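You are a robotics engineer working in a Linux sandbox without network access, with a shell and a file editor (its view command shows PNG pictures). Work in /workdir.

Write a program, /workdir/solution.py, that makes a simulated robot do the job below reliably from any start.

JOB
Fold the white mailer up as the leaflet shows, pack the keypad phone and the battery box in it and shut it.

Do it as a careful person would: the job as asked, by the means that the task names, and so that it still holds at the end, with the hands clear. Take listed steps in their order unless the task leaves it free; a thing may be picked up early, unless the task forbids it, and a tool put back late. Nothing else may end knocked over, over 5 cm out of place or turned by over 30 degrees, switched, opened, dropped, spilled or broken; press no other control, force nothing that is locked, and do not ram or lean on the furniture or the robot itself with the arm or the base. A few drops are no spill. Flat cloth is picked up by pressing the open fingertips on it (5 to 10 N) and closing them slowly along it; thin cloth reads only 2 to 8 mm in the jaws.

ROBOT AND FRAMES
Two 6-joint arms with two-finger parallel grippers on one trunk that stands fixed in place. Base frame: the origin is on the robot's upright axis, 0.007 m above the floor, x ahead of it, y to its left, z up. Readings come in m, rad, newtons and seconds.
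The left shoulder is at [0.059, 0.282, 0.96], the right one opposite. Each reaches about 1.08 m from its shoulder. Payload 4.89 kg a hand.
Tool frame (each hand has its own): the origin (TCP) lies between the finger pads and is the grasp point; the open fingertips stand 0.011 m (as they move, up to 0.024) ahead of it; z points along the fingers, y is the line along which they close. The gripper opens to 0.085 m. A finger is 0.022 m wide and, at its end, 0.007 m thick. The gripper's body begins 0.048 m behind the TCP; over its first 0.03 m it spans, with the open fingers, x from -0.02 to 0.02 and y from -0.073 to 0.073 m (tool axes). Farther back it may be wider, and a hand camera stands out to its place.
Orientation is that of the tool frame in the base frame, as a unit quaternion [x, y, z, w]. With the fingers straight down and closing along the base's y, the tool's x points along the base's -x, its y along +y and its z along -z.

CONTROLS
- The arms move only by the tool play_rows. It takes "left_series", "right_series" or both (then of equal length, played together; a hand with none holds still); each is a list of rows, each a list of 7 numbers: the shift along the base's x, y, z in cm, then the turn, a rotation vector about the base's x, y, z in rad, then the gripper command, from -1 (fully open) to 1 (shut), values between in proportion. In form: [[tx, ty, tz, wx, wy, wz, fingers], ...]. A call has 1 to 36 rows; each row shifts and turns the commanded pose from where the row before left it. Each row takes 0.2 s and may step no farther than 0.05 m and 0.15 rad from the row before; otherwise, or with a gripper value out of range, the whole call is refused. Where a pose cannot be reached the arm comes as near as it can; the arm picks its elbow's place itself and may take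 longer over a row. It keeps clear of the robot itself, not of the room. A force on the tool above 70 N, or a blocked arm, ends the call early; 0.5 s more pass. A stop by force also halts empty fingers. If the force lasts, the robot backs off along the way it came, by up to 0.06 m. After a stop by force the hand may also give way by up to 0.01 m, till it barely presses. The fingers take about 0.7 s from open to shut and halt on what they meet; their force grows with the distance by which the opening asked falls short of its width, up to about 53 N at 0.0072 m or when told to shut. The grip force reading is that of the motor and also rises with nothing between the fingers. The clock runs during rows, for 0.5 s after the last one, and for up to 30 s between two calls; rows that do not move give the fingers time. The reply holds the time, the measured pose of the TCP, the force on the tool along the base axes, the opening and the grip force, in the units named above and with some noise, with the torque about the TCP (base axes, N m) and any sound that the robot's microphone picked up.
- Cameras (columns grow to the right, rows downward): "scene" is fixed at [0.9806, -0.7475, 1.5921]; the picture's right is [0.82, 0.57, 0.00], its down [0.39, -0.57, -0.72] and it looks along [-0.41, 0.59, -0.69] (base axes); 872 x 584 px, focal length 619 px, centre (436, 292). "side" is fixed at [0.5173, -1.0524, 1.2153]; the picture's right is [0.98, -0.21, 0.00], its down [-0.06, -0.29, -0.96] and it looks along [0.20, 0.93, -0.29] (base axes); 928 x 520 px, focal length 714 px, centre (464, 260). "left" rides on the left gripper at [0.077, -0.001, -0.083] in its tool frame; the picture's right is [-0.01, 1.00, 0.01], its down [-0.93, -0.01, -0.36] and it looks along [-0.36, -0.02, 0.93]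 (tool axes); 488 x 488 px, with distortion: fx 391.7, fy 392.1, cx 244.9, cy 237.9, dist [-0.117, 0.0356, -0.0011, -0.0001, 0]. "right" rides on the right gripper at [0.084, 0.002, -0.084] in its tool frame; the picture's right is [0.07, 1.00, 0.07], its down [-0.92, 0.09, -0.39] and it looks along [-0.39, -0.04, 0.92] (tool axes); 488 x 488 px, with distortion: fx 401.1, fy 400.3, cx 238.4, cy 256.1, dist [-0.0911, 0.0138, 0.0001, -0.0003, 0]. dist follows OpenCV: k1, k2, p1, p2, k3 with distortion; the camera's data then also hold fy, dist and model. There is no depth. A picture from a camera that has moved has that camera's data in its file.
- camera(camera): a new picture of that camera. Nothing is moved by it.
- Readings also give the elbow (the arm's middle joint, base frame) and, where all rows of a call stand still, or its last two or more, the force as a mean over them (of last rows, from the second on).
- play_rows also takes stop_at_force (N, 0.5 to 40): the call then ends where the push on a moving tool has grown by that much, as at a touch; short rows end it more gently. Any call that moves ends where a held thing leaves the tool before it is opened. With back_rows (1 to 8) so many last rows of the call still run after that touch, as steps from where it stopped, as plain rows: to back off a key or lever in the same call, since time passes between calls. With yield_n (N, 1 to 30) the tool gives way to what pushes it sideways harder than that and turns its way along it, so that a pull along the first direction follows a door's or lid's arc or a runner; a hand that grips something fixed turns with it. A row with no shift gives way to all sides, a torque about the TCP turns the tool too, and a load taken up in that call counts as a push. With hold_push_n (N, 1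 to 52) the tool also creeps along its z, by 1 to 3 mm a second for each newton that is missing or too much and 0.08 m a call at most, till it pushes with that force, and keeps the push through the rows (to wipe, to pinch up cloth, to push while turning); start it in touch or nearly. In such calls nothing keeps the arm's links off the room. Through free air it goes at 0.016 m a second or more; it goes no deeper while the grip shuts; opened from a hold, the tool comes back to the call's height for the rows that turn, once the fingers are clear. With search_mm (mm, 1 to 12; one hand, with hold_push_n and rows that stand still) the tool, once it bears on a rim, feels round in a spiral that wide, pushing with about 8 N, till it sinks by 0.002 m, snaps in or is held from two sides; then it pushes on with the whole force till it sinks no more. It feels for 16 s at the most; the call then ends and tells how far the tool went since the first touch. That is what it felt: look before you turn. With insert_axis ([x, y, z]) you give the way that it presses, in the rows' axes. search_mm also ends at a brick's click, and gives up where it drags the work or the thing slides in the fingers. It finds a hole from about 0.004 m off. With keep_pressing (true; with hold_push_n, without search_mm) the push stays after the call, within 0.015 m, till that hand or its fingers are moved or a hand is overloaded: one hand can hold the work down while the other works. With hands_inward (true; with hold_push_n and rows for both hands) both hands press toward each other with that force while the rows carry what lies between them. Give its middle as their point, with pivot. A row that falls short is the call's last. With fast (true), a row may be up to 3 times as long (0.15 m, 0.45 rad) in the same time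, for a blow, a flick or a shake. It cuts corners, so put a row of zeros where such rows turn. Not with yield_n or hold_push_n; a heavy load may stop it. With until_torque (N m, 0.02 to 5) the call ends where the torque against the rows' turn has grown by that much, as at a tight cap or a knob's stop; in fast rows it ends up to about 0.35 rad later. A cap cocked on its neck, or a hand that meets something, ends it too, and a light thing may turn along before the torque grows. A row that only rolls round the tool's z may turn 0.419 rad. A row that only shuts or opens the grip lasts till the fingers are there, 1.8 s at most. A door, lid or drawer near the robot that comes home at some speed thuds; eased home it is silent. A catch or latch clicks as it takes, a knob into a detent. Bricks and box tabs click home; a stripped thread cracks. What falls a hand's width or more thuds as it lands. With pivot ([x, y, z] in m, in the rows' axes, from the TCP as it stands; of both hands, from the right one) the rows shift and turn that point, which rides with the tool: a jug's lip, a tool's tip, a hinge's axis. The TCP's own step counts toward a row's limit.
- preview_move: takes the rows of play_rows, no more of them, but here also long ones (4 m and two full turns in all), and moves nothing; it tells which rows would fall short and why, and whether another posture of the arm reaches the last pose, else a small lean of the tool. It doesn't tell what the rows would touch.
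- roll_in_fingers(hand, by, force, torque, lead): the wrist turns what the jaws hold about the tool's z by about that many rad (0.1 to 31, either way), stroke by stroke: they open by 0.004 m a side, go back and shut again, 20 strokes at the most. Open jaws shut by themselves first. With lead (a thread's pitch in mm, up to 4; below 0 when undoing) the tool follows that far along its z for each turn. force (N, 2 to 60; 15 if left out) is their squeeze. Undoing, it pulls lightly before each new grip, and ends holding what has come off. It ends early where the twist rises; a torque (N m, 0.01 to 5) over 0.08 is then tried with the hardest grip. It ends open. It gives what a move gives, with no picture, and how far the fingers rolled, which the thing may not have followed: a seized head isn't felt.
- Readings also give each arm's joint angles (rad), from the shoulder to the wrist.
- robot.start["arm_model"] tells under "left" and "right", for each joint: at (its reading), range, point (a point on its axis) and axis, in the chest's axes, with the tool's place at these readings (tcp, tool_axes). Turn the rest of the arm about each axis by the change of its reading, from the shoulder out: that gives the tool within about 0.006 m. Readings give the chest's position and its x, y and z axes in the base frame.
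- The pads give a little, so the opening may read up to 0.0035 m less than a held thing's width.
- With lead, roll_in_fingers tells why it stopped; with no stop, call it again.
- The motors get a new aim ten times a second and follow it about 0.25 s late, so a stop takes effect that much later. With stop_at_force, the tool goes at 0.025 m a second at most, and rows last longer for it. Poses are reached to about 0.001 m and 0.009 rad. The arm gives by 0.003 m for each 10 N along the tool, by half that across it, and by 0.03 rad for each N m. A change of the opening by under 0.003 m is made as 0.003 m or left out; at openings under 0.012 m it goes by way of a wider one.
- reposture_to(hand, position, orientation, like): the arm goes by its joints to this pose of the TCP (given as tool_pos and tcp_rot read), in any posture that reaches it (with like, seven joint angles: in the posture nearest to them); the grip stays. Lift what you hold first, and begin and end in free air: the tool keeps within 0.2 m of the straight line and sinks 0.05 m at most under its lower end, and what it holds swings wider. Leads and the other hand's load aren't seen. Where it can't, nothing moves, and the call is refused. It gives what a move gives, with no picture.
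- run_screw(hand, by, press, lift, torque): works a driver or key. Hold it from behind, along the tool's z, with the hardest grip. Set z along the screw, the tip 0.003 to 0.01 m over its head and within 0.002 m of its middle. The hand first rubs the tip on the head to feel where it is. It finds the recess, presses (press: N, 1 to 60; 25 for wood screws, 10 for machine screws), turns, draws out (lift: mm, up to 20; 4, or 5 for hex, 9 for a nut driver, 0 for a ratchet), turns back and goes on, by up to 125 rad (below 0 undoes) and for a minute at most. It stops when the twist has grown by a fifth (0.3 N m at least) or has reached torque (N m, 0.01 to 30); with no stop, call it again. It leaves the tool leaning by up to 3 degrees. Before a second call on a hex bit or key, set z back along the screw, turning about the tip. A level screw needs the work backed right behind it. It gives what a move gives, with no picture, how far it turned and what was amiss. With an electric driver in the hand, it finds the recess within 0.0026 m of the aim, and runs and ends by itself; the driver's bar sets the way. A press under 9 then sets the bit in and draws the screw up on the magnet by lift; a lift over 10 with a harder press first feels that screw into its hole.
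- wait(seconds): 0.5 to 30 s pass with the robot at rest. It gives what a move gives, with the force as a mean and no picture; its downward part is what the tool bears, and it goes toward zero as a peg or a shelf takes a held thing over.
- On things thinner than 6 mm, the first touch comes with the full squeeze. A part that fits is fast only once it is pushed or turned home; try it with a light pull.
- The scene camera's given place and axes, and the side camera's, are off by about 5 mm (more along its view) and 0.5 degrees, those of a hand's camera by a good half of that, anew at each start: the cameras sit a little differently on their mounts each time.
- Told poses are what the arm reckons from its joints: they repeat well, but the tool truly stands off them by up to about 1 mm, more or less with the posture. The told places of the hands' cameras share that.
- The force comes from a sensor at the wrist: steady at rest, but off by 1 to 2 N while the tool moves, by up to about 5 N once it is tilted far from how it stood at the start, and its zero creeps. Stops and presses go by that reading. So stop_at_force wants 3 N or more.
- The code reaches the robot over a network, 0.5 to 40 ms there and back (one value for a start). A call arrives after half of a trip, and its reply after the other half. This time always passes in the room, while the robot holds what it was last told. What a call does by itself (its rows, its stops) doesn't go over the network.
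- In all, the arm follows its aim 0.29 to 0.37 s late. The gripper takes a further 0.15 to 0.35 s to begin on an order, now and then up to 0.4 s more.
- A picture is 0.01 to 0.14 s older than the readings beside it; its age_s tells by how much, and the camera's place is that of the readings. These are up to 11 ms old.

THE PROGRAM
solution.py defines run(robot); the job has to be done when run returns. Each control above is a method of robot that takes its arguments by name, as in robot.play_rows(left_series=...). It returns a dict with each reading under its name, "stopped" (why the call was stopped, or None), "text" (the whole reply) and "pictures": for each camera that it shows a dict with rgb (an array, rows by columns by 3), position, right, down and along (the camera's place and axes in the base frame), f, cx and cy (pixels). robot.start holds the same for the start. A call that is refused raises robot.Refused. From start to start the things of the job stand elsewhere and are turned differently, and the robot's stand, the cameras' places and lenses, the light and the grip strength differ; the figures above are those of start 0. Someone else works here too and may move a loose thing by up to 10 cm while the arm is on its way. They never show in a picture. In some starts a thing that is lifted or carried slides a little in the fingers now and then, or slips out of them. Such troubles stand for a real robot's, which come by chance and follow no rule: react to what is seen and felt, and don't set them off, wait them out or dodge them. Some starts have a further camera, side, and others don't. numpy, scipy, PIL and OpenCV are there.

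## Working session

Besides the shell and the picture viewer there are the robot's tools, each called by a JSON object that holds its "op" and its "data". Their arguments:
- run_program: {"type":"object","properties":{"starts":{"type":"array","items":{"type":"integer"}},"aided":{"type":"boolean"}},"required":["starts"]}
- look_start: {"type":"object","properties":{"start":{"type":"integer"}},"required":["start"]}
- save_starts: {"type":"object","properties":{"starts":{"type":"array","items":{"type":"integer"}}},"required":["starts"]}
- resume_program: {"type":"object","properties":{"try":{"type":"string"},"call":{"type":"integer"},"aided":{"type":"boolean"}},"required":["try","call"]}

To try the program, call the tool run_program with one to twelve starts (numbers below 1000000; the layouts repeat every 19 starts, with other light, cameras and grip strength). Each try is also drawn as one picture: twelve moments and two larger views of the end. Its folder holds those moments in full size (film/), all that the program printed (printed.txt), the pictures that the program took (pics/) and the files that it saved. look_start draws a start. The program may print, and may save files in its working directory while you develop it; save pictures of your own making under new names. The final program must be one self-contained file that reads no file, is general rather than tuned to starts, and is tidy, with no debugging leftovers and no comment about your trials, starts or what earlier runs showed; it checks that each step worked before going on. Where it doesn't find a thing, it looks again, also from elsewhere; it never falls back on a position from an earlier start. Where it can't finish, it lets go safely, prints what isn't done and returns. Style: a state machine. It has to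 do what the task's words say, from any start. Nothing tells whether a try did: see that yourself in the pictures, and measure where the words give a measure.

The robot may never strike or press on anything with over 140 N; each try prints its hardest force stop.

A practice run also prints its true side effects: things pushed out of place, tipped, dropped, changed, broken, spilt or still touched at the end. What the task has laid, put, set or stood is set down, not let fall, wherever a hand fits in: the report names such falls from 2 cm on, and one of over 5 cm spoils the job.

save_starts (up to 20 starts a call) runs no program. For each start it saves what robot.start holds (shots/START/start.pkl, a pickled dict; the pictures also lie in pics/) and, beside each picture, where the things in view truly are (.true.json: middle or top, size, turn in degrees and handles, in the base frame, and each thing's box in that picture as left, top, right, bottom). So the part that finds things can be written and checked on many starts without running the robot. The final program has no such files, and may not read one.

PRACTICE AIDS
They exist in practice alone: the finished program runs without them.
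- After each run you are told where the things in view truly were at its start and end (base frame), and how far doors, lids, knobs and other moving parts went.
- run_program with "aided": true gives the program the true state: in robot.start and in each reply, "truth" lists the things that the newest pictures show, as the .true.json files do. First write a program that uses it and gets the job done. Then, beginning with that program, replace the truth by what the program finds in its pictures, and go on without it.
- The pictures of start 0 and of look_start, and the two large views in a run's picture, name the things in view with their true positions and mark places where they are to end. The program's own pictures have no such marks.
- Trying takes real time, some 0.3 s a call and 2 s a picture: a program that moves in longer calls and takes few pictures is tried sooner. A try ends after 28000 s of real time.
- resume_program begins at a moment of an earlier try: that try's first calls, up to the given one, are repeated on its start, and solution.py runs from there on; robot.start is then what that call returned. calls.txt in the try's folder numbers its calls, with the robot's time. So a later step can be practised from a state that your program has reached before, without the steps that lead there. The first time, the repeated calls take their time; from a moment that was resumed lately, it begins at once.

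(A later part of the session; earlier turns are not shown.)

```bash
cd /workdir && cat src/c_vision.py
```

```text
# ---------------------------------------------------------------- pictures

EDGE_SECTOR = 15


class View:
    """A picture with its camera. The mount, shared by all views of one camera, corrects its told place."""

    def __init__(self, camera, picture, mount):
        self.camera = camera
        self.mount = mount
        self.told_eye = 1000 * np.array(picture["position"], float)
        told_axes = np.array([picture[key] for key in ("right", "down", "along")]).T
        self.told_axes = Rotation.from_matrix(told_axes).as_matrix()
        self.focal = np.array([picture["f"], picture.get("fy", picture["f"])])
        self.centre = np.array([picture["cx"], picture["cy"]]) - 0.5
        self.distortion = picture.get("dist", np.zeros(5))
        self.rgb = np.asarray(picture["rgb"], np.float32)
        self.smooth = cv2.GaussianBlur(self.rgb, (0, 0), 0.7)

    @property
    def eye(self):
        return self.told_eye + self.told_axes @ self.mount[:3]

    def project(self, points):
        local = (points - self.eye) @ self.told_axes @ cv2.Rodrigues(np.radians(self.mount[3:]))[0]
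        x, y = np.moveaxis(np.clip(local[..., :2] / np.maximum(local[..., 2:], 1.0), -4, 4), -1, 0)
        k1, k2, p1, p2, k3 = self.distortion
        r2 = np.minimum(x * x + y * y, 1.5)
        gain = 1 + r2 * (k1 + r2 * (k2 + r2 * k3))
        bent = [x * gain + 2 * p1 * x * y + p2 * (r2 + 2 * x * x), y * gain + p1 * (r2 + 2 * y * y) + 2 * p2 * x * y]
        return np.stack(bent, -1) * self.focal + self.centre

    def shows(self, pixels, margin=1):
        return np.all((pixels > margin) & (pixels < np.array(self.rgb.shape[1::-1]) - 1 - margin), -1)

    def colours(self, pixels):
        return cv2.remap(self.smooth, pixels.astype(np.float32), None, cv2.INTER_LINEAR,
                         borderMode=cv2.BORDER_REPLICATE)

    def edge_votes(self, point, tolerance):
        """For each direction and pixel: how much the picture speaks for or against a rim of white card there.

        The tolerance is a length at the given point. Where the black hands hide the work there is no vote.
        """
        palest, brightest = self.smooth.min(2), self.smooth.max(2)
        white = np.percentile(palest, 97)
        hidden = cv2.morphologyEx(np.uint8(brightest < 0.36 * white), cv2.MORPH_OPEN, np.ones((5, 5)))
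        seen = cv2.dilate(hidden, np.ones((7, 7))) == 0
        near_card = cv2.dilate(np.uint8((palest > 0.45 * white) & (palest > 0.7 * brightest)), np.ones((5, 5)))
        down, right = np.gradient(cv2.GaussianBlur(np.log(self.smooth[..., 2] + 30), (0, 0), 0.7))
        strength = np.clip(np.hypot(right, down) / 0.03 - 0.6, 0, 1) * seen * near_card
        size = 2 * int(round(tolerance * self.focal[0] / np.linalg.norm(point - self.eye) - 0.5)) + 1
        votes = [cv2.dilate(np.float32(strength * (np.abs(wrap(bearing((right, down)) - direction)) < 24)),
                            np.ones((size, size))) for direction in range(0, 360, EDGE_SECTOR)]
        return (np.array(votes) - 0.4) * seen


class Chart:
    """A level grid over the work area; rows run along y and columns along x."""

    def __init__(self, low, high, z, cell):
        self.low, self.z, self.cell = np.array(low, float), z, cell
        self.size = ((high - self.low) // cell).astype(int)

    @property
    def points(self):
        x, y = np.meshgrid(*(low + self.cell * np.arange(size) for low, size in zip(self.low, self.size)))
        return np.stack([x, y, np.full(x.shape, self.z)], -1)

    def draw(self, view):
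        """The view's colours on the grid, and where it has any."""
        pixels = view.project(self.points)
        return view.colours(pixels), view.shows(pixels)

    def cells(self, points):
        """Row and column indices of points."""
        cells = np.round((np.asarray(points)[..., :2] - self.low) / self.cell)
        cells = np.clip(cells, 0, self.size - 1).astype(int)
        return cells[..., 1], cells[..., 0]


WORK_AREA = (80, -1000), (1360, 1048)


def search_blank(view, z):
    """The place at height z where the picture's bright outline is most like the flat blank's."""
    chart = Chart(*WORK_AREA, z, 8)
    colours, seen = chart.draw(view)
    blue = cv2.GaussianBlur(np.log(colours[..., 2] + 30), (0, 0), 0.8)
    slope = np.stack(np.gradient(blue)[::-1]) * ndimage.binary_erosion(seen, iterations=2)
    spectrum = np.fft.rfft2(slope / (np.hypot(*slope) + 0.04))
    best = -np.inf, None
    for yaw in range(0, 360, 4):
        turn = turn_z(yaw)[:2, :2]
        columns, rows = np.round(OUTLINE @ turn.T / chart.cell).astype(int).T
        stencil = np.zeros(slope.shape)
        for axis in (0, 1):
            np.add.at(stencil[axis], (rows, columns), -OUTLINE_NORMALS @ turn[axis])
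        match = np.fft.irfft2((spectrum * np.conj(np.fft.rfft2(stencil))).sum(0), blue.shape) / len(OUTLINE)
        if match.max() > best[0]:
            best = match.max(), Frame(*chart.points[np.unravel_index(match.argmax(), match.shape)], yaw)
    return best


def rim_contrast(view, frame, folds, reach, doubtful):
    """For the rim points in sight: how sharply white gives way to brown or dark at each step across the rim."""
    points, tangents = rim_seen_from(view.eye, frame, folds)
    pixels = view.project(points)
    along = view.project(points + tangents) - pixels
    inward = np.c_[along[:, 1], -along[:, 0]] / (np.hypot(*along.T)[:, None] + 1e-9)
    index = np.flatnonzero(view.shows(pixels, 3) & in_sight(view.eye, frame, folds, doubtful))
    scale = view.focal[0] / np.linalg.norm(frame.origin - view.eye)
    half = max(3, int(2 * reach * scale))
    steps = np.arange(-half - 2, half + 3) / 2
    contrast = np.zeros((0, len(steps) - 4))
    if len(index):
        colours = view.colours(pixels[index, None] + steps[:, None] * inward[index, None])
        outer, inner = colours[:, :-4] + 10, colours[:, 4:] + 10
        brighter = (inner[..., 2] - outer[..., 2]) / (colours[..., 2].max(1, keepdims=True) + 10)
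        contrast = np.maximum(brighter, 0)
    return index, pixels[index], inward[index], steps[2:-2], contrast


def match_rim(view, frame, folds, reach, doubtful):
    """Where the picture shows each rim point's edge: indices, pixels, normals and the count in sight."""
    index, pixels, inward, steps, contrast = rim_contrast(view, frame, folds, reach, doubtful)
    rows = np.arange(len(index))
    peaks = (contrast[:, 1:-1] >= contrast[:, :-2]) & (contrast[:, 1:-1] > contrast[:, 2:])
    merit = peaks * np.minimum(contrast[:, 1:-1], 0.25) * (1 - 0.5 * (steps[1:-1] / steps[-1]) ** 2)
    at = merit.argmax(1) + 1
    before, peak, after = (contrast[rows, at + k] for k in (-1, 0, 1))
    offset = steps[at] + 0.25 * (after - before) / np.maximum(2 * peak - before - after, 1e-6)
    found = merit.max(1) > 0.07
    return index[found], (pixels + offset[:, None] * inward)[found], inward[found], len(index)


MOUNT_DOUBT = np.array([4.0, 4.0, 4.0, 0.4, 0.4, 0.4])


def fit_mailer(views, frame, folds, free=(), reaches=(8, 4, 2, 2), height=False, mounts=(), doubtful=()):
    """Fit the mailer's place, the free folds and the given camera mounts to the rims in the views.

    Returns the frame, the folds and the share of the rim in sight that the pictures bear out.
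    """
    def unpack(values):
        for k, mount in enumerate(mounts):
            mount[:] = values[4 + len(free) + 6 * k:][:6]
        return Frame(*values[:4]), {**folds, **dict(zip(free, values[4:]))}

    def misfit(values, matches):
        state = unpack(values)
        return np.concatenate([((view.project(rim_seen_from(view.eye, *state)[0][index]) - pixels) * inward).sum(1)
                               for view, (index, pixels, inward, _) in zip(views, matches)])

    values = np.r_[frame.origin, frame.yaw, [folds[name] for name in free], np.ravel(mounts)]
    prior = np.r_[values[:4 + len(free)], np.zeros(6 * len(mounts))]
    doubt = np.r_[20, 20, 30 if height else 1e-3, 10, [15] * len(free), np.tile(MOUNT_DOUBT, len(mounts))]
    for reach in reaches:
        matches = [match_rim(view, *unpack(values), reach, doubtful) for view in views]
        errors = misfit(values, matches)
        slopes = np.stack([misfit(values + 0.01 * step, matches) - errors for step in np.eye(len(values))], 1) / 0.01
        change = np.zeros(len(values))
        for tolerance in np.geomspace(reach, 0.6, 8):
            weights = 0.5 / (1 + ((errors + slopes @ change) / tolerance) ** 2) ** 2
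            change = -np.linalg.solve((slopes.T * weights) @ slopes + np.diag(doubt ** -2.0),
                                      (slopes.T * weights) @ errors + (values - prior) / doubt ** 2)
        values = values + change
    support = np.sum(np.abs(misfit(values, matches)) < 1.2) / max(60, sum(match[3] for match in matches))
    return *unpack(values), support


def find_blank(view, heights):
    """The flat blank's frame in one view, and the share of its rim that is borne out."""
    guess = max((search_blank(view, z) for z in heights), key=lambda found: found[0])[1]
    frame, _, support = fit_mailer([view], guess, {}, reaches=(16, 10, 6, 3, 3), height=True)
    return frame, support


def rim_vote(view, votes, points, tangents):
    """A view's vote on each rim point."""
    pixels = view.project(points)
    along = np.moveaxis(view.project(points + tangents) - pixels, -1, 0)
    sectors = np.round((bearing(along) - 90) / EDGE_SECTOR).astype(int) % len(votes)
    shown = view.shows(pixels)
    columns, rows = np.moveaxis(np.round(pixels).astype(int), -1, 0) * shown
    return votes[sectors, rows, columns] * shown


def poll(ballots, frame, folds, doubtful=()):
    """All votes that the views, each with its edge votes, cast on a state of the mailer."""
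    cast = []
    for view, votes in ballots.items():
        used = in_sight(view.eye, frame, folds, doubtful)
        cast.append(rim_vote(view, votes, *(part[used] for part in rim_seen_from(view.eye, frame, folds))))
    return np.concatenate(cast)


def scan_folds(ballots, frame, folds, free):
    """Try the free folds through their whole range, parents first, and keep the angles with most votes."""
    folds = dict(folds)
    for k, name in enumerate(free):
        def merit(angle):
            return poll(ballots, frame, {**folds, name: angle}, free[k + 1:]).sum() - 0.04 * abs(angle - folds[name])

        ranges = {"floor": (-45, 1, 1), "back": (-4, 100, 1), "lid": (-40, 92, 1)}
        folds[name] = max(np.arange(*ranges.get(name, (-20, 115, 2)), dtype=float), key=merit)
    return folds


def search_place(views, frame, folds, doubtful):
    """The place within a hand's length of the frame for which the sure panels get most votes."""
    steps = np.arange(-130, 131, 10)
    shifts = np.stack(np.meshgrid(steps, steps, 0), -1).reshape(-1, 1, 3)
    frames = [Frame(*frame.origin, frame.yaw + turn) for turn in range(-40, 41, 4)]
    total = np.zeros((len(frames), len(shifts)))
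    for view in views:
        votes = view.edge_votes(frame.origin, 6)
        for tally, turned in zip(total, frames):
            used = np.flatnonzero(in_sight(view.eye, turned, folds, doubtful))[::2]
            points, tangents = rim_seen_from(view.eye, turned, folds)
            tally += rim_vote(view, votes, points[used] + shifts, tangents[used]).sum(1)
    turn, shift = np.unravel_index(total.argmax(), total.shape)
    return Frame(*(frame.origin + shifts[shift, 0]), frames[turn].yaw)


def follow_mailer(views, frame, folds, free):
    """Find the mailer, where it was or nearby, and its free folds; also gives how well the pictures agree."""
    ballots = {view: view.edge_votes(frame.origin, 1.5) for view in views}
    free = [name for name in PANELS if name in free]

    def settle(guess):
        guess = fit_mailer(views, guess, folds, reaches=(10, 5, 2), doubtful=free)[0]
        place, angles, _ = fit_mailer(views, guess, scan_folds(ballots, guess, folds, free), free, reaches=(4, 2, 2))
        votes = poll(ballots, place, angles)
        return place, angles, np.sum(votes > 0) / max(80, np.sum(votes != 0))

    found = settle(frame)
    if found[2] < 0.7:
        found = max(found, settle(search_place(views, frame, folds, free)), key=lambda result: result[2])
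    return found
```

```bash
cd /workdir && cat src/a_core.py src/b_model.py
```

```text
"""Fold a roll-end mailer, pack a phone and a battery box in it, and shut it.

Lengths are in millimetres and angles in degrees; only Rig speaks the robot's units.
"""
import contextlib
import itertools
from collections import Counter, namedtuple

import cv2
import numpy as np
from scipy import ndimage, sparse
from scipy.spatial import cKDTree
from scipy.spatial.transform import Rotation

HANDS = ("left", "right")
OTHER = {"left": "right", "right": "left"}
HAND_OF_SIDE = {-1: "left", 1: "right"}
RIGHT, BACK, LEFT, FRONT = 0.0, 90.0, 180.0, -90.0


class Trouble(Exception):
    """A step cannot be carried out."""


def sin(a):
    return np.sin(np.radians(a))


def cos(a):
    return np.cos(np.radians(a))


def bearing(v):
    return np.degrees(np.arctan2(v[1], v[0]))


def unit(a):
    return np.array([cos(a), sin(a)])


def wrap(a, period=360.0):
    return (a + period / 2) % period - period / 2


def turn_z(a):
    return np.array([[cos(a), -sin(a), 0.0], [sin(a), cos(a), 0.0], [0.0, 0.0, 1.0]])


# ---------------------------------------------------------------- poses
# A pose is [x, y, z, heading, lean x, lean y, opening]: the point between the fingertips,
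# the side on which the hand's camera stands, and the way the hand leans from upright.

class Frame:
    """A level frame on the table."""

    def __init__(self, x, y, z, yaw):
        self.origin = np.array([x, y, z], float)
        self.yaw = float(yaw)
        self.axes = turn_z(yaw)

    def to_base(self, points):
        return np.asarray(points, float) @ self.axes.T + self.origin

    def to_local(self, points):
        """The level coordinates of points."""
        return (np.asarray(points, float)[..., :2] - self.origin[:2]) @ self.axes[:2, :2]

    def pose(self, tip, heading, lean=(0, 0), opening=0):
        return np.r_[self.to_base(tip), heading + self.yaw, self.axes[:2, :2] @ lean, opening]


def tip_ahead(opening):
    return np.interp(opening, [0, 20, 40, 60, 85], [24, 23.8, 22.3, 18.8, 11])


def tool_of(pose):
    """The TCP's place and the tool's rotation at a pose."""
    swing = Rotation.from_rotvec([-pose[5], pose[4], 0], degrees=True)
    rot = swing * Rotation.from_euler("xz", [180, pose[3]], degrees=True)
    return pose[:3] - rot.apply([0, 0, tip_ahead(pose[6])]), rot


def pose_of(tcp, rot, opening):
    up = rot.apply([0, 0, -1])
    lean = unit(bearing(up)) * np.degrees(np.arctan2(np.hypot(*up[:2]), up[2]))
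    swing = Rotation.from_rotvec([-lean[1], lean[0], 0], degrees=True)
    heading = bearing((swing.inv() * rot).apply([1, 0, 0]))
    return np.r_[tcp - up * tip_ahead(opening), heading, lean, opening]


def shifted(pose, by=(0, 0, 0), back=0.0, z=None, opening=None):
    """A pose moved in the base frame, drawn back along the fingers, or given a new height or opening."""
    pose = pose.copy()
    pose[:3] += np.asarray(by) + tool_of(pose)[1].apply([0, 0, -back])
    if z is not None:
        pose[2] = z
    if opening is not None:
        pose[6] = opening
    return pose


def sole(pose):
    """How far the lowest point of the fingertips lies below the point between them."""
    x, y, z = np.abs(tool_of(pose)[1].as_matrix()[2])
    return 8 * x + (pose[6] / 2 + 5) * y + 3 * (np.hypot(x, z) - z)


# ---------------------------------------------------------------- robot

class Rig:
    """Moves the hands through poses and takes pictures."""

    ROW_TIME, ROWS_PER_CALL, ROW_SHIFT, ROW_TURN = 0.2, 36, 48.0, 0.145

    def __init__(self, robot):
        self.robot = robot
        self.reading = robot.start
        self.aim = {}
        self.clicks = 0
        self.top_speed = 140.0
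        self.mounts = {name: np.zeros(6) for name in robot.start["pictures"]}
        chest = np.array(robot.start["chest position"])
        self.arm_base = {hand: 1000 * (chest + robot.start["arm_model"][hand]["point"][0])[:2]
                         for hand in HANDS}
        self.shoulder_height = 1000 * chest[2]
        for hand in HANDS:
            self.resync(hand, self.opening(hand))

    def take(self, reading):
        """Note a reply; once a hand has bumped into something, both go more slowly."""
        self.reading = reading
        self.clicks += reading["text"].count("click")
        if "passed its limit" in str(reading["stopped"]):
            self.top_speed = 70.0

    def opening(self, hand):
        return 1000 * self.reading[hand + "_width"]

    def is_gripping(self, hand):
        return self.opening(hand) > self.aim[hand][6] + 1.2

    def force(self, hand):
        return np.array(self.reading[hand + "_wrist_force"])

    def pose(self, hand, opening=None):
        """The measured pose of a hand."""
        return self.unwound(hand, pose_of(1000 * np.array(self.reading[hand + "_tool_pos"]),
                                          Rotation.from_quat(self.reading[hand + "_tcp_rot"]),
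                                          self.opening(hand) if opening is None else opening))

    def resync(self, hand, opening):
        self.aim[hand] = self.pose(hand, opening)

    def easy_heading(self, hand, point):
        """The heading that leaves the wrist in the middle of its range."""
        out = point[:2] - self.arm_base[hand]
        offset = np.degrees(np.arcsin(min(1.0, 133 / np.hypot(*out))))
        return bearing(out) + 180 + (offset if hand == "left" else -offset)

    def unwound(self, hand, pose):
        easy = self.easy_heading(hand, pose)
        return np.r_[pose[:3], easy + wrap(pose[3] - easy), pose[4:]]

    def stretch(self, hand, pose):
        """The share of its full length that the arm needs for a pose."""
        tcp, rot = tool_of(pose)
        up = rot.apply([0, 0, -1])
        wrist = tcp + 242 * up
        out = unit(self.easy_heading(hand, wrist) - 180)
        pitch = bearing([up[2], up[:2] @ out])
        return np.hypot((wrist[:2] - self.arm_base[hand]) @ out - 100 * cos(pitch),
                        wrist[2] - self.shoulder_height + 100 * sin(pitch)) / 817

    def within_reach(self, hand, pose):
        """The pose, leant toward the arm's base or away from it as far as is needed to reach it."""
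        pose = pose.copy()
        for _ in range(90):
            stretch = self.stretch(hand, pose)
            if 0.225 < stretch < 0.98:
                break
            pose[4:6] += 0.5 * np.sign(stretch - 0.5) * unit(self.easy_heading(hand, pose))
        return pose

    def track(self, hand, poses, speed):
        """One pose for each row of the way from the present aim through the given poses."""
        track = [self.aim[hand]]
        for goal in poses:
            start, goal = track[-1], self.unwound(hand, self.within_reach(hand, goal))
            count = max(1, int(np.ceil(np.linalg.norm(goal[:3] - start[:3]) / (speed * self.ROW_TIME))))
            while True:
                leg = np.linspace(start, goal, count + 1)
                rows = np.array(self.rows(leg))
                excess = max(10 * np.linalg.norm(rows[:, :3], axis=1).max() / self.ROW_SHIFT,
                             np.linalg.norm(rows[:, 3:6], axis=1).max() / self.ROW_TURN)
                if excess <= 1:
                    break
                count = int(np.ceil(count * excess))
            track += list(leg[1:])
        return track

    @staticmethod
    def rows(track):
        tools = [tool_of(pose) for pose in track]
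        return [np.r_[(p1 - p0) / 10, (r1 * r0.inv()).as_rotvec(), np.clip(1 - pose[6] / 42.5, -1, 1)].tolist()
                for (p0, r0), (p1, r1), pose in zip(tools, tools[1:], track[1:])]

    @staticmethod
    def nearest_on(track, pose):
        fine = np.vstack([np.linspace(a, b, 30) for a, b in zip(track, track[1:])])
        return fine[np.linalg.norm(fine[:, :6] - pose[:6], axis=1).argmin()]

    def trim(self, hand):
        """In free air, let the reckoned aim drift toward where the hand is measured to be."""
        self.aim[hand] = 0.85 * self.aim[hand] + 0.15 * self.pose(hand, self.aim[hand][6])

    def move(self, hand, *poses, **options):
        return self.move_hands({hand: poses}, **options)

    def move_hands(self, ways, speed=np.inf, still=0, **options):
        """Play the hands' ways together; True if they were followed to the end."""
        tracks = {hand: self.track(hand, poses, min(speed, self.top_speed)) for hand, poses in ways.items()}
        length = max(map(len, tracks.values())) + still
        for track in tracks.values():
            track += [track[-1]] * (length - len(track))
        for first in range(0, length - 1, self.ROWS_PER_CALL):
            parts = {hand: track[first:first + self.ROWS_PER_CALL + 1] for hand, track in tracks.items()}
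            series = {hand + "_series": self.rows(part) for hand, part in parts.items()}
            self.take(self.robot.play_rows(**series, **options))
            cut_short = self.reading["stopped"] or "out of reach" in self.reading["text"]
            for hand, part in parts.items():
                self.aim[hand] = part[-1]
                if "on the row's line" in self.reading["text"]:
                    self.aim[hand] = self.nearest_on(part, self.pose(hand, part[-1][6]))
                elif cut_short:
                    self.resync(hand, part[-1][6])
            if cut_short:
                for hand in set(HANDS) - set(ways):
                    if self.reading["stopped"]:
                        self.resync(hand, self.aim[hand][6])
                return False
        return True

    def wait(self, seconds):
        self.take(self.robot.wait(seconds=seconds))

    def look(self, camera):
        return View(camera, self.robot.camera(camera=camera)["pictures"][camera], self.mounts[camera])


# ---------------------------------------------------------------- the mailer
# Its frame: the origin under the middle of the floor panel, y toward the lid, z up.

CARD = 3.0
WALL_Y, WALL_H, EAR_X, EAR_L = 54.0, 59.0, 90.0, 50.0
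SIDE_X, TOP_W, INNER_H = 93.3, 6.7, 57.5
LID_L, WING_X, WING_L, FLAP_L = 104.6, 82.0, 50.5, 53.4
SIDE_END = SIDE_X + WALL_H + TOP_W + INNER_H
FLAP_END = WALL_Y + WALL_H + LID_L + FLAP_L
RIM_Z = WALL_H + CARD / 2


class Panel:
    """A panel of the flat blank: where it hinges on its parent, and its runs of cut edge.

    Its rim is sampled all round; between the runs lie creases and slits.
    """

    def __init__(self, parent, hinge, cuts):
        self.parent = parent
        self.hinge = np.r_[hinge, CARD / 2]
        self.axis = np.r_[unit(bearing(hinge) - 90), 0]
        outline = np.vstack(cuts).astype(float)
        sense = np.sign(cv2.contourArea(outline.astype(np.float32), True))
        is_cut = [k + 1 < len(run) for run in cuts for k in range(len(run))]
        samples = []
        for a, b, cut in zip(outline, np.roll(outline, -1, 0), is_cut):
            count, way = int(round(np.hypot(*(b - a)) / (4 if cut else 8))), bearing(sense * (b - a))
            samples += [(a + (b - a) * (k + 0.5) / count + (not cut) * 0.8 * unit(way - 90), unit(way), cut)
                        for k in range(count)]
        self.points, self.tangents, self.cut = map(np.array, zip(*samples))
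        self.corner = outline.min(0) - 2
        self.mask = np.zeros((np.ptp(outline, axis=0)[::-1] + 5).astype(int), np.uint8)
        cv2.fillPoly(self.mask, [np.round(outline - self.corner).astype(np.int32)], 1)

    def covers(self, points):
        cells = np.clip(np.round(points - self.corner), 0, np.array(self.mask.shape[::-1]) - 1).astype(int)
        return self.mask[cells[:, 1], cells[:, 0]] > 0


def cut_blank():
    def mirrored(run, sx, sy=1):
        return [(sx * x, sy * y) for x, y in run]

    def both_halves(run):
        return run + mirrored(run, -1)[::-1]

    notch = [(11 * cos(a), 11 * sin(a) - 113) for a in (0, 25, 50, 77)]
    flap_corner = [(56 + 22 * cos(a), 249 + 22 * sin(a)) for a in (0, 22, 45, 68, 90)]
    wing = [(83, 116), (90, 117), (100, 122), (110, 129), (120, 140), (127, 151), (132.5, 160), (132.5, 194),
            (83, 212)]
    panels = {
        "floor": Panel(None, (0, WALL_Y), [[p] for p in both_halves([(SIDE_X, -WALL_Y), (SIDE_X, WALL_Y)])]),
        "front": Panel("floor", (0, -WALL_Y), [[(90, -54)], both_halves([(90, -113)] + notch), [(-90, -54)]]),
        "back": Panel("floor", (0, WALL_Y), [[p] for p in both_halves([(90, 54), (90, 113)])]),
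        "lid": Panel("back", (0, 113), [[p] for p in both_halves([(82.5, 113), (82.5, 217.6)])]),
        "flap": Panel("lid", (0, 217.6), [both_halves([(78, 217.6)] + flap_corner)]),
    }
    ear = [(90, 57), (136, 57), (140, 61), (140, 96), (115, 109.5), (90, 111.3)]
    for side in (-1, 1):
        for wall, sy in (("front", -1), ("back", 1)):
            run = mirrored(ear, side, sy)
            panels[wall + " ear", side] = Panel(wall, (side * EAR_X, 0), [run[:1], run[1:]])
        outer = [[(SIDE_X, -55.5)], [(140, -55.5), (152.3, -55.5)], [(152.3, 55.5), (140, 55.5)], [(SIDE_X, 55.5)]]
        top = [[(152.3, -51.5), (159, -51.5)], [(159, 51.5), (152.3, 51.5)]]
        inner = [[(159, -51.5), (SIDE_END, -48.7), (SIDE_END, -41)], [(SIDE_END, -16), (SIDE_END, 16)],
                 [(SIDE_END, 41), (SIDE_END, 48.7), (159, 51.5)]]
        panels["outer", side] = Panel("floor", (side * SIDE_X, 0), [mirrored(r, side) for r in outer])
        panels["top", side] = Panel(("outer", side), (side * 152.3, 0), [mirrored(r, side) for r in top])
        panels["inner", side] = Panel(("top", side), (side * 159, 0), [mirrored(r, side) for r in inner])
        panels["wing", side] = Panel("lid", (side * WING_X, 0), [mirrored(wing, side)])
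    return panels


PANELS = cut_blank()
RIM_PANELS = [name for name, panel in PANELS.items() for _ in panel.points]
RIM_IS_CUT = np.concatenate([panel.cut for panel in PANELS.values()])
OUTLINE = np.vstack([panel.points for panel in PANELS.values()])[RIM_IS_CUT]
OUTLINE_NORMALS = np.vstack([panel.tangents for panel in PANELS.values()])[RIM_IS_CUT] @ [[0, -1], [1, 0]]


def fold_panels(frame, folds):
    """For each panel, the rotation and shift that take its flat coordinates to the base frame."""
    placed = {None: (frame.axes, frame.origin)}
    for name, panel in PANELS.items():
        rot, shift = placed[panel.parent]
        bend = cv2.Rodrigues(panel.axis * np.radians(folds.get(name, 0.0)))[0]
        placed[name] = rot @ bend, shift + rot @ (panel.hinge - bend @ panel.hinge)
    return placed


def rim_seen_from(eye, frame, folds):
    """Points on the rims of the faces turned to the eye, and tangents that keep the card on their left."""
    placed = fold_panels(frame, folds)
    points, tangents = [], []
    for name, panel in PANELS.items():
        rot, shift = placed[name]
        inside = (eye - shift) @ rot[:, 2] > CARD / 2
        points.append(panel.points @ rot[:, :2].T + shift + inside * CARD * rot[:, 2])
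        tangents.append(panel.tangents @ rot[:, :2].T * (1 if inside else -1))
    return np.vstack(points), np.vstack(tangents)


def in_sight(eye, frame, folds, doubtful=()):
    """Which rim points show: those that no panel hides and, unless they are cut edge, no panel backs.

    Panels that hang on a doubtful fold are left out.
    """
    def sure(name):
        return name is None or name not in doubtful and sure(PANELS[name].parent)

    points, tangents = rim_seen_from(eye, frame, folds)
    outward = np.cross(points - eye, tangents)
    probes = points + ~RIM_IS_CUT[:, None] * 5 * outward / np.linalg.norm(outward, axis=1, keepdims=True)
    sure_panels = set(filter(sure, PANELS))
    clear = np.array([name in sure_panels for name in RIM_PANELS])
    for name, (rot, shift) in fold_panels(frame, folds).items():
        if name in sure_panels:
            local, local_eye = (probes - shift) @ rot, (eye - shift) @ rot
            share = (CARD / 2 - local[:, 2]) / (local_eye[2] - local[:, 2] + 1e-9)
            hits = local + share[:, None] * (local_eye - local)
            clear &= ~(((share > 0) | ~RIM_IS_CUT) & (share < 1) & PANELS[name].covers(hits[:, :2]))
    return clear
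```

```bash
cd /workdir && cat src/g_bench.py src/z_dev.py
```

```text
# ---------------------------------------------------------------- skills

CARRY_LIFT = 24.0


class Bench(Poses):
    """What is known of the work, and the looks and moves that several states share."""

    def __init__(self, robot):
        self.rig = Rig(robot)
        super().__init__(Frame(np.mean(UPRIGHT_REACH), 0, self.rig.shoulder_height - 200, FRONT))
        self.table = None
        self.items = {}
        self.packed = set()
        self.pressing = set()
        self.steadying = None

    # ---- moving

    def go(self, hand, *poses, **options):
        self.go_both({hand: poses}, **options)

    def go_both(self, ways, **options):
        if not self.rig.move_hands(ways, **options):
            raise Trouble("a hand did not get through: " + str(self.rig.reading["stopped"] or "out of reach"))
        for hand in ways:
            if self.rig.aim[hand][2] > self.box.origin[2] + 68 and np.linalg.norm(self.rig.force(hand)) < 2.5:
                self.rig.trim(hand)

    def press_on(self, hand, *poses, **options):
        """Follow poses along which card may slip between the fingers.

        The robot takes that for a loss and stops, which also ends the other hand's press; both are taken up again.
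        """
        rig, other, poses = self.rig, OTHER[hand], list(poses)
        press = rig.aim[other]
        for _ in range(6):
            if rig.move(hand, *poses, **options):
                return
            if "left the tool" not in str(rig.reading["stopped"]):
                break
            passed = np.argmin([np.linalg.norm(pose[:3] - rig.aim[hand][:3]) for pose in poses])
            poses = poses[min(passed + 1, len(poses) - 1):]
            if rig.aim[other][2] > press[2] + 5:
                rig.move(other, press, speed=40)
        raise Trouble("a hand did not get through: " + str(rig.reading["stopped"] or "out of reach"))

    def way_to(self, hand, pose, clearance):
        """Up to a height over the table, across, and down to the pose."""
        aim, level = self.rig.aim[hand], self.box.origin[2] + clearance
        return [shifted(aim, z=max(aim[2], level)), shifted(pose, z=max(pose[2], level)), pose]

    def step_aside(self, *sides, clearance=100):
        ways = {HAND_OF_SIDE[side]: self.way_to(HAND_OF_SIDE[side], self.aside(side), clearance) for side in sides}
        self.go_both(ways, still=1)

    def rest(self, *hands):
        """Draw hands back in front of their shoulders."""
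        poses = {hand: np.r_[self.rig.arm_base[hand] + (290, 0), self.rig.shoulder_height + 100, 180, 0, 0, 0]
                 for hand in hands}
        self.go_both({hand: self.way_to(hand, pose, 240) for hand, pose in poses.items()})

    def nearer_side(self, point):
        return min((-1, 1), key=lambda side: np.linalg.norm(point[:2] - self.rig.arm_base[HAND_OF_SIDE[side]]))

    def feel_top(self, hand, pose):
        """Lower the fingertips from a pose until they touch; the height of what they met."""
        if self.rig.move(hand, shifted(pose, (0, 0, -35)), speed=12, stop_at_force=4):
            raise Trouble("the fingers did not find the table")
        return self.rig.pose(hand, pose[6])[2] - sole(pose)

    # ---- looking

    def fixed_views(self):
        return [self.rig.look(camera) for camera in self.rig.mounts if camera not in HANDS]

    def look_at(self, hand, target, distance, turn=0.0, lean=0.0, opening=0.0):
        """Bring a hand's camera over the target and take a picture."""
        heading = self.rig.easy_heading(hand, target) + turn
        pose = np.r_[target, heading, lean * unit(heading), opening]
        for _ in range(40):
            pose[:3] = target + tool_of(pose)[1].apply([0.3 * distance - 80, 0, 107 - 0.95 * distance])
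            if self.rig.stretch(hand, pose) < 0.95:
                break
            pose[4:6] += unit(heading - turn)
        self.go(hand, *self.way_to(hand, pose, 235 if self.folds["back"] > 45 else 100), still=1)
        return self.rig.look(hand)

    def overview(self, hand, target):
        """A wide picture of the table round the target, or as near it as the arm easily gets."""
        out = target[:2] - self.rig.arm_base[hand]
        near = self.rig.arm_base[hand] + np.clip(np.hypot(*out), 480, 780) * unit(bearing(out))
        self.rest(OTHER[hand])
        return self.look_at(hand, np.r_[near, target[2]], 520, lean=12, opening=85)

    def view_table(self, side, depth=220):
        """A wide picture of the table to one side of the mailer."""
        edge = self.table.edges[0]
        target = edge.to_base((edge.to_local(self.box.origin)[0] + side * 330, depth, 0))
        return self.overview(HAND_OF_SIDE[side], target)

    def note_items(self, views):
        """Note where the views first show each thing to pack; returns the names of those seen."""
        seen = {}
        for name, view in itertools.product(ITEM_LENGTHS, views):
            item = name not in seen and find_item(view, name, self.box.origin[2], self.table)
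            if item:
                seen[name] = item
        self.items.update(seen)
        return set(seen)

    def locate(self, name):
        """Find a thing where it was last seen or, failing that, anywhere on the table."""
        def looks():
            if name in self.items:
                spot = self.items[name].frame.origin
                yield [self.look_at(HAND_OF_SIDE[self.choose_grasp(self.items[name])[0]], spot, 370, opening=85)]
            for hand in HANDS:
                yield [self.overview(hand, self.box.origin)]
            for depth, side in itertools.product((120, 360), (-1, 1)):
                yield [self.view_table(side, depth), *self.fixed_views()]

        if not any(name in self.note_items(views) for views in looks()):
            raise Trouble(f"the {name} is not to be seen")
        return self.items[name]

    def observe(self, *free):
        """Bring the mailer's place, the named folds and its contents up to date; returns how far it has moved."""
        views = [self.rig.look(hand) for hand in HANDS if self.rig.aim[hand][2] > self.box.origin[2] + 65]
        box, folds, support = follow_mailer(views + self.fixed_views(), self.box, self.folds, free)
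        if support < 0.4:
            raise Trouble("the mailer is not to be seen")
        moved = np.linalg.norm(box.origin - self.box.origin) + 2 * abs(wrap(box.yaw - self.box.yaw))
        self.box, self.folds = box, folds
        if self.is_rolled(-1, 1):
            self.packed |= {name for name in ITEM_LENGTHS for view in views if lies_inside(view, name, box)}
        return moved

    # ---- holding the mailer

    def bear_down(self, side, touch, force, clearance, swerve=0.0):
        """Go past the pose of first touch until the arm's give makes the force; then trim it and ease the sideways load."""
        rig, hand = self.rig, HAND_OF_SIDE[side]
        above = shifted(touch, self.box.axes @ (side * swerve, 0, 35))
        self.go(hand, *self.way_to(hand, above, clearance), still=2)
        wanted = rig.force(hand) + (0, 0, force)
        self.pressing.add(side)
        self.steadying = side
        self.go(hand, shifted(touch, (0, 0, 12)), shifted(touch, (0, 0, -force / 2.3)), speed=40, still=2)
        self.go(hand, shifted(rig.aim[hand], np.clip((0.28, 0.28, 0.4) * (rig.force(hand) - wanted), -6, 6)))

    def hold(self, side, x, y, lean=22, force=33, turn=0, clearance=90):
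        """Press the flat card onto the table with one hand's shut fingertips."""
        pose = self.box.pose((side * x, y, CARD), FRONT + side * turn, (side * lean, 0))
        pose = self.rig.within_reach(HAND_OF_SIDE[side], pose)
        self.bear_down(side, shifted(pose, (0, 0, sole(pose))), force, clearance)

    def hold_floor(self, side):
        """Press the floor panel flat against the weight of the lid, unless that hand does so already."""
        if side not in self.pressing:
            self.hold(side, 40, 18, force=38, clearance=140)
            self.folds["floor"] = 0

    def hold_rim(self, side):
        """Press the box onto the table by the top of a side wall, unless that hand does so already."""
        if side not in self.pressing:
            pose = self.box.pose((side * (SIDE_X + 5), -15, RIM_Z), FRONT + side * 90, (side * 17, 0))
            self.bear_down(side, pose, 33, 110, swerve=12)

    def let_go(self, side):
        """Unload a hand, if it presses, along the way in which it is loaded, and lift it."""
        if side in self.pressing:
            self.pressing.remove(side)
            hand = HAND_OF_SIDE[side]
            unloaded = np.r_[self.rig.pose(hand, 0)[:3], self.rig.aim[hand][3:]]
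            self.go(hand, unloaded, shifted(unloaded, (0, 0, 12)), speed=50)

    def grip_front(self, side):
        """Take the front wall by its upper edge and keep it upright."""
        hand = HAND_OF_SIDE[side]

        def at(y, z, opening):
            return self.box.pose((side * 45, y, z), FRONT + side * 90, (side * 12, 0), opening)

        self.steadying = side
        self.go(hand, *self.way_to(hand, at(-WALL_Y - 6, 75, 32), 80), still=1)
        self.go(hand, at(-WALL_Y - 4, 30, 32), at(-WALL_Y, 30, 14), at(-WALL_Y, 30, 0), speed=80, still=3)

    def release(self, side, opening=30, lift=50):
        """Open the fingers that grip a wall, and draw them off it."""
        hand = HAND_OF_SIDE[side]
        self.press_on(hand, shifted(self.rig.aim[hand], opening=opening), still=2)
        self.press_on(hand, shifted(self.rig.aim[hand], (0, 0, lift)), speed=120)

    def grip_flap(self, side, depth):
        hand, angles = HAND_OF_SIDE[side], (self.folds["lid"], self.folds["flap"])
        self.go(hand, *self.way_to(hand, self.astride_flap(side, -20, 36, *angles), 235), still=1)
        self.go(hand, *(self.astride_flap(side, depth, opening, *angles) for opening in (20, 0)), speed=100, still=3)

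    def release_flap(self, side, depth):
        hand = HAND_OF_SIDE[side]
        self.press_on(hand, shifted(self.rig.aim[hand], opening=26), still=2)
        self.press_on(hand, shifted(self.rig.aim[hand], back=depth + 25))
        self.step_aside(side, clearance=240)

    def square_back_wall(self, side):
        """Push the back wall upright from behind, by a wing of the lid."""
        def at(x, y):
            return self.box.pose((side * x, y, 122), FRONT, (side * 40, 0))

        hand = HAND_OF_SIDE[side]
        behind = WALL_Y + 32 + 145 * cos(min(self.folds["back"], 80)) - 80 * sin(min(self.folds["lid"], 0))
        self.go(hand, at(180, behind))
        self.go(hand, at(108, behind), at(108, 54), speed=90, still=6)
        self.go(hand, at(108, behind), at(190, behind))

    def bend_lid_back(self, side):
        """Bend the lid so that it stays leaning back, out of the packing hand's way."""
        hand = HAND_OF_SIDE[side]
        way = [self.before_lid(side, angle) for angle in range(-12, 49, 12)]
        self.go(hand, shifted(way[0], self.box.axes @ (0, -40, 0)), still=2)
        self.go(hand, *way, speed=90, still=10)
        self.go(hand, *way[::-1], self.aside(side))
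        self.folds["lid"] = -20

    # ---- carrying things

    def way_in(self, side, item):
        """The points, in the mailer's frame, by which a side's hand brings a thing round the lid to the box."""
        x, y = self.box.to_local(item.frame.origin)
        if y > 0:
            return [(side * 200, min(y, 280)), (side * 200, 0)]
        return [min(np.hypot(x, y), 190) * unit(bearing((x, y)))]

    def choose_grasp(self, item):
        """The side, the heading and the lean along the thing with which its long sides are best reached."""
        def awkwardness(grasp):
            side, heading, lean = grasp
            hand, pose = HAND_OF_SIDE[side], item.frame.pose((0, 0, 4), heading, (lean, 0))
            strain = abs(self.rig.stretch(hand, pose) - 0.6)
            twist = abs(wrap(pose[3] - self.rig.easy_heading(hand, pose)))
            across = -side * self.box.to_local(pose)[0] if self.is_rolled(-1, 1) else side * pose[1]
            gate = self.box.to_base((*self.way_in(side, item)[-1], 0))
            over_floor = self.is_rolled(-1, 1) and self.table.depth(gate) < 0
            return 180 * max(strain - 0.375, 0) + 0.2 * abs(lean) + twist / 2000 + (across + 250 * over_floor) / 800

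        return min(itertools.product((-1, 1), (RIGHT, LEFT), range(-36, 37, 3)), key=awkwardness)

    def over_item(self, grasp, frame, height, opening):
        side, heading, lean = grasp
        pose = self.rig.within_reach(HAND_OF_SIDE[side], frame.pose((0, 0, 4), heading, (lean, 0), opening))
        return shifted(pose, z=frame.origin[2] + max(height, sole(pose) + 2))

    def grip_gently(self, hand, width):
        """Shut the fingers step by step until they meet something."""
        for opening in np.arange(width + 3, ITEM_WIDTHS[0], -3.2):
            self.go(hand, shifted(self.rig.aim[hand], opening=opening), still=1)
            if self.rig.is_gripping(hand):
                return
        raise Trouble("there was nothing between the fingers")

    def pick(self, name, grasp):
        """Take a thing by its long sides and lift it just clear of what else lies on the table."""
        hand = HAND_OF_SIDE[grasp[0]]
        clearance = 235 if self.is_rolled(-1, 1) else 100
        for _ in range(3):
            aimed_at = self.items[name].frame
            self.go(hand, *self.way_to(hand, self.over_item(grasp, aimed_at, 90, 85), clearance), still=1)
            self.note_items([self.rig.look(hand)])
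            item, clearance = self.items[name], 90
            if np.linalg.norm(item.frame.origin - aimed_at.origin) < 12:
                break
        opening = min(85, item.width + 22)
        self.go(hand, self.over_item(grasp, item.frame, 32, opening))
        self.go(hand, self.over_item(grasp, item.frame, 4, opening), speed=25, stop_at_force=8)
        self.grip_gently(hand, item.width)
        self.go(hand, shifted(self.rig.aim[hand], (0, 0, CARRY_LIFT)), speed=60)

    def set_down(self, hand, lowest):
        """Lower the carried thing until it rests, or to a height over the table, and open the fingers a little."""
        rig = self.rig
        rig.move(hand, shifted(rig.aim[hand], z=self.box.origin[2] + lowest), speed=20, stop_at_force=4)
        self.press_on(hand, shifted(rig.aim[hand], (0, 0, 1), opening=min(85, rig.opening(hand) + 7)), still=2)
        self.go(hand, shifted(rig.aim[hand], (0, 0, 70)))

    def shift_item(self, name, taken):
        """Put a thing where an upright hand reaches it and it is clear of the taken points."""
        side, *_ = grasp = self.choose_grasp(self.items[name])
        hand = HAND_OF_SIDE[side]
        self.rest(OTHER[hand])
        self.pick(name, grasp)
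        item, held = self.items[name], self.rig.aim[hand]
        others = [other for key, other in self.items.items() if key != name and key not in self.packed]
        spot = free_spot(item, others, taken, self.table, self.rig.arm_base, side)
        turned = Frame(*spot.origin, spot.yaw - item.frame.yaw)
        self.go(hand, turned.pose((0, 0, held[2] - spot.origin[2]), held[3], held[4:6], held[6]))
        self.set_down(hand, 1)
        self.rest(hand)
        item.frame = spot

    def withdraw(self):
        """Set down what is carried, let go of the card and draw back, last with the hand that steadies the mailer."""
        rig = self.rig
        for side in sorted((-1, 1), key=lambda side: side == self.steadying):
            hand = HAND_OF_SIDE[side]
            with contextlib.suppress(Trouble):
                self.let_go(side)
                if rig.is_gripping(hand) and rig.opening(hand) > ITEM_WIDTHS[0]:
                    self.set_down(hand, 1)
                elif rig.aim[hand][6] > 0 or rig.is_gripping(hand):
                    self.press_on(hand, shifted(rig.aim[hand], opening=min(85, rig.opening(hand) + 14)), still=2)
                if rig.aim[hand][2] < self.box.origin[2] + 190:
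                    self.press_on(hand, shifted(rig.aim[hand], back=70), speed=80, still=2)
            rig.resync(hand, rig.aim[hand][6])
import sys, pickle, time
np.set_printoptions(suppress=True, precision=1, linewidth=200)
SHORT={'front wall':'F','back wall':'B','lid':'L','tuck flap':'T','left front ear':'lfe','right front ear':'rfe','left back ear':'lbe','right back ear':'rbe','left outer wall':'lo','right outer wall':'ro','left wall top':'lt','right wall top':'rt','left inner wall':'li','right inner wall':'ri','left lid wing':'lw','right lid wing':'rw'}
class Spy:
    def __init__(s,robot):
        s.r=robot; s.start=robot.start; s.Refused=robot.Refused; s.n=0; s.T={}; s.fresh={}; s.take(robot.start); s.frame=None; s.job=None; s.shown={}
    def take(s,r):
        s.fresh={t['name']:t for t in r.get('truth',[])}; s.T.update(s.fresh)
    def __getattr__(s,name):
        def call(**kw):
            r=getattr(s.r,name)(**kw); s.n+=1; s.take(r)
            if name=='camera' and getattr(s.job,'box',None):
                j=s.job; c=kw['camera']
                pickle.dump(dict(camera=c,picture=r['pictures'][c],mount=j.rig.mounts[c].copy(),truth=dict(s.T),box=(*j.box.origin,j.box.yaw),folds=dict(j.folds),state=j.state,aim=dict(j.rig.aim)),open(f'v{s.n:03d}_{c}.pk','wb'))
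            return r
        return call
    def true_frame(s,z=None):
        m=s.T['white mailer']; return Frame(*(1000*np.array(m['centre'][:2])),1000*m['foot_top_z'][0] if z is None else z,m['yaw'])
    def angle(s,k): return s.T['white mailer '+[a for a,b in SHORT.items() if b==k][0]]['now']
    def log(s,rig,hands,tag):
        r=rig.reading; fr=getattr(s.job,'box',None) or s.frame or Frame(0,0,0,0); out=f"#{s.n} t{r['t']:.0f} {tag}"
        f3=lambda v,d=1:','.join(f'{x:.{d}f}' for x in v)
        for h in HANDS:
            F=rig.force(h)@fr.axes
            if h in hands:
                p=rig.pose(h,rig.aim[h][6]); out+=f" {h[0].upper()}({f3((p[:3]-fr.origin)@fr.axes,0)}) e({f3((p-rig.aim[h])[:3]@fr.axes,0)}) F({f3(F,0)})"+(f" w{rig.opening(h):.0f}" if rig.opening(h)>1 else '')
            elif np.linalg.norm(F)>4: out+=f" {h[0]}F({f3(F,0)})"
        if 'white mailer' in s.fresh:
            m=s.T['white mailer']; b=f"box({f3((1000*np.array(m['centre'])-fr.origin)@fr.axes,0)} {wrap(m['yaw']-fr.yaw):.0f}/{m['tilt']})"
            if s.shown.get('box')!=b: out+=' '+b
            s.shown['box']=b
        for k,v in SHORT.items():
            t=s.fresh.get('white mailer '+k)
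            if t and abs(t['now']-s.shown.get(v,0))>0.5: out+=f" {v}={t['now']:.0f}"; s.shown[v]=t['now']
        t=s.T.get('leaflet')
        if t:
            lf=Frame(*(1000*np.array(t['centre'][:2])),1000*t['foot_top_z'][0],t['yaw']); k=f"LEAF({f3(lf.origin[:2],0)} {lf.yaw:.0f})"
            if s.shown.get('leaf')!=k: print('>',k,s.n)
            s.shown['leaf']=k; g=lf.to_base([(x,-96+193*u,265*u) for x in range(-210,211,15) for u in np.linspace(0,1,20)])
            for h in hands:
                p=rig.pose(h); R=tool_of(p)[1]
                d=min(np.linalg.norm(g-p[:3]-R.apply(q[:3]),axis=1).min()-q[3] for q in((0,0,0,12),(0,0,-85,60),(80,0,-125,28),(0,0,-150,45),(0,0,-210,42),(0,0,-266,55)))
                if d<110: out+=f' near{d:.0f}'
        extra=[('touch' if 'as much as was asked' in l else l[:160]) for l in r['text'].split('\n') if not l.startswith(('left_','right_','chest','t:','left joints allow','right joints allow','stops so far'))]
        print(out.replace('-0,','0,').replace('-0)','0)'),*extra)
def spy_on():
    move=Rig.move_hands; wait=Rig.wait
    def caller():
        f=sys._getframe(2)
        while f.f_code.co_name in('move','move_hands','go','go_both','both','press_on'): f=f.f_back
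        return f.f_code.co_name
    def move_hands(rig,ways,**kw):
        ok=move(rig,ways,**kw)
        if not globals().get('QUIET'): rig.robot.log(rig,ways,caller())
        return ok
    def wait2(rig,t):
        wait(rig,t); rig.robot.log(rig,(),'wait')
    Rig.move_hands=move_hands; Rig.wait=wait2
    obs=Bench.observe; note=Bench.note_items; fm=follow_mailer; ps=plan_slide; last={}
    def fm2(*a):
        t=time.process_time(); r=fm(*a); last.update(s=r[2],t=time.process_time()-t); return r
    def ps2(*a):
        r=ps(*a); g=r[1][-1][1][-1] if r[1] else a[0]
        print('> plan',a[0].origin,round(wrap(a[0].yaw)),r[0],[('d' if c is None else 'c')+str(len(fr)) for c,fr in r[1]],g.origin[:2].round(),round(wrap(g.yaw))); return r
    globals().update(follow_mailer=fm2,plan_slide=ps2)
    def obs2(job,*free):
        try: return obs(job,*free)
        finally:
            spy=job.rig.robot; out=f"> obs sup {last['s']:.2f} {last['t']:.1f}s"
            if 'white mailer' in spy.T:
                tf=spy.true_frame(); out+=f" err {tf.to_local(job.box.origin)} {wrap(job.box.yaw-tf.yaw):.1f}"
            for k in free:
                if k in job.folds:
                    t=spy.T.get('white mailer '+TN.get(k,''),{}).get('now'); out+=f" {SHORT.get(TN.get(k),k)}={job.folds[k]:.0f}"+('' if t is None else f"/{t:.0f}"+'!!'*bool(abs(t-job.folds[k])>8))
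                    if 'trust' in CONF and t is not None and abs(t-job.folds[k])>8: job.folds[k]=t
            print(out,*job.packed)
    def note2(job,views):
        r=note(job,views); out='  items'
        for n in r:
            it=job.items[n]; t=job.rig.robot.T.get({'phone':'keypad phone'}.get(n,n)); out+=f" {n[:5]} {it.frame.origin[:2].round()} {it.length:.0f}x{it.width:.0f}"
            if t: out+=f" err {it.frame.to_local(1000*np.array(t['centre'])).round()} {wrap(it.frame.yaw-t['yaw'],90):.0f}"
        print(out); return r
    Bench.observe=obs2; Bench.note_items=note2
TN={'front':'front wall','back':'back wall','lid':'lid','flap':'tuck flap'}
for _s,_n in((-1,'left'),(1,'right')):
    for _k,_v in(('front ear','front ear'),('back ear','back ear'),('outer','outer wall'),('top','wall top'),('inner','inner wall'),('wing','lid wing')): TN[_k,_s]=_n+' '+_v
def load_job(spy):
    if 'load' in CONF:
        import glob
        import os
        def get(x):
            t,n=x.split(':'); return Unpick(open(max(glob.glob(f'/workdir/runs/{t}/s{int(n):03d}_*.pkl'),key=os.path.getmtime),'rb')).load(),n
        d,n=min(map(get,CONF['load'].split(',')),key=lambda g:abs(g[0]['rig'].reading['t']-spy.start['t']))
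        job=Job.__new__(Job); job.__dict__=d; job.rig.robot=spy; spy.n=int(CONF.get('n',n))
        if abs(job.rig.reading['t']-spy.start['t'])>3:
            job.rig.reading=spy.start
            for h in HANDS: job.rig.resync(h,job.rig.opening(h))
    else: job=Job(spy)
    spy.job=job; return job
class Pick(pickle.Pickler):
    def persistent_id(s,o): return o.__name__ if isinstance(o,type) and o.__name__ in('Rig','Frame','View','Chart','Table','Item','Stage') else None
class Unpick(pickle.Unpickler):
    def persistent_load(s,n): return globals()[n]
def save_job(spy,job):
    job.rig.robot=None
    with open(f's{spy.n:03d}_{job.state}.pkl','wb') as f: Pick(f).dump(job.__dict__)
    job.rig.robot=spy
def run(robot):
    sys.stdout=open('log.txt','w',buffering=1); t0=time.time(); print('begin',time.strftime('%X'))
    spy=Spy(robot); spy_on()
    try:
        if 'exp' in CONF:
            exec(open('/workdir/'+CONF['exp']).read(),globals()); experiment(spy)
        else:
            job=load_job(spy)
            if 'state' in CONF: job.state=CONF['state']
            while job.state and job.state!=CONF.get('until'):
                print('==',job.state,spy.n); job.advance(); save_job(spy,job)
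    except Exception:
        import traceback; print(' < '.join(f'{f.name}:{f.lineno}' for f in traceback.extract_tb(sys.exc_info()[2])[::-1]),repr(sys.exc_info()[1])[:300])
    print('real',round(time.time()-t0),time.strftime('%X'))
```

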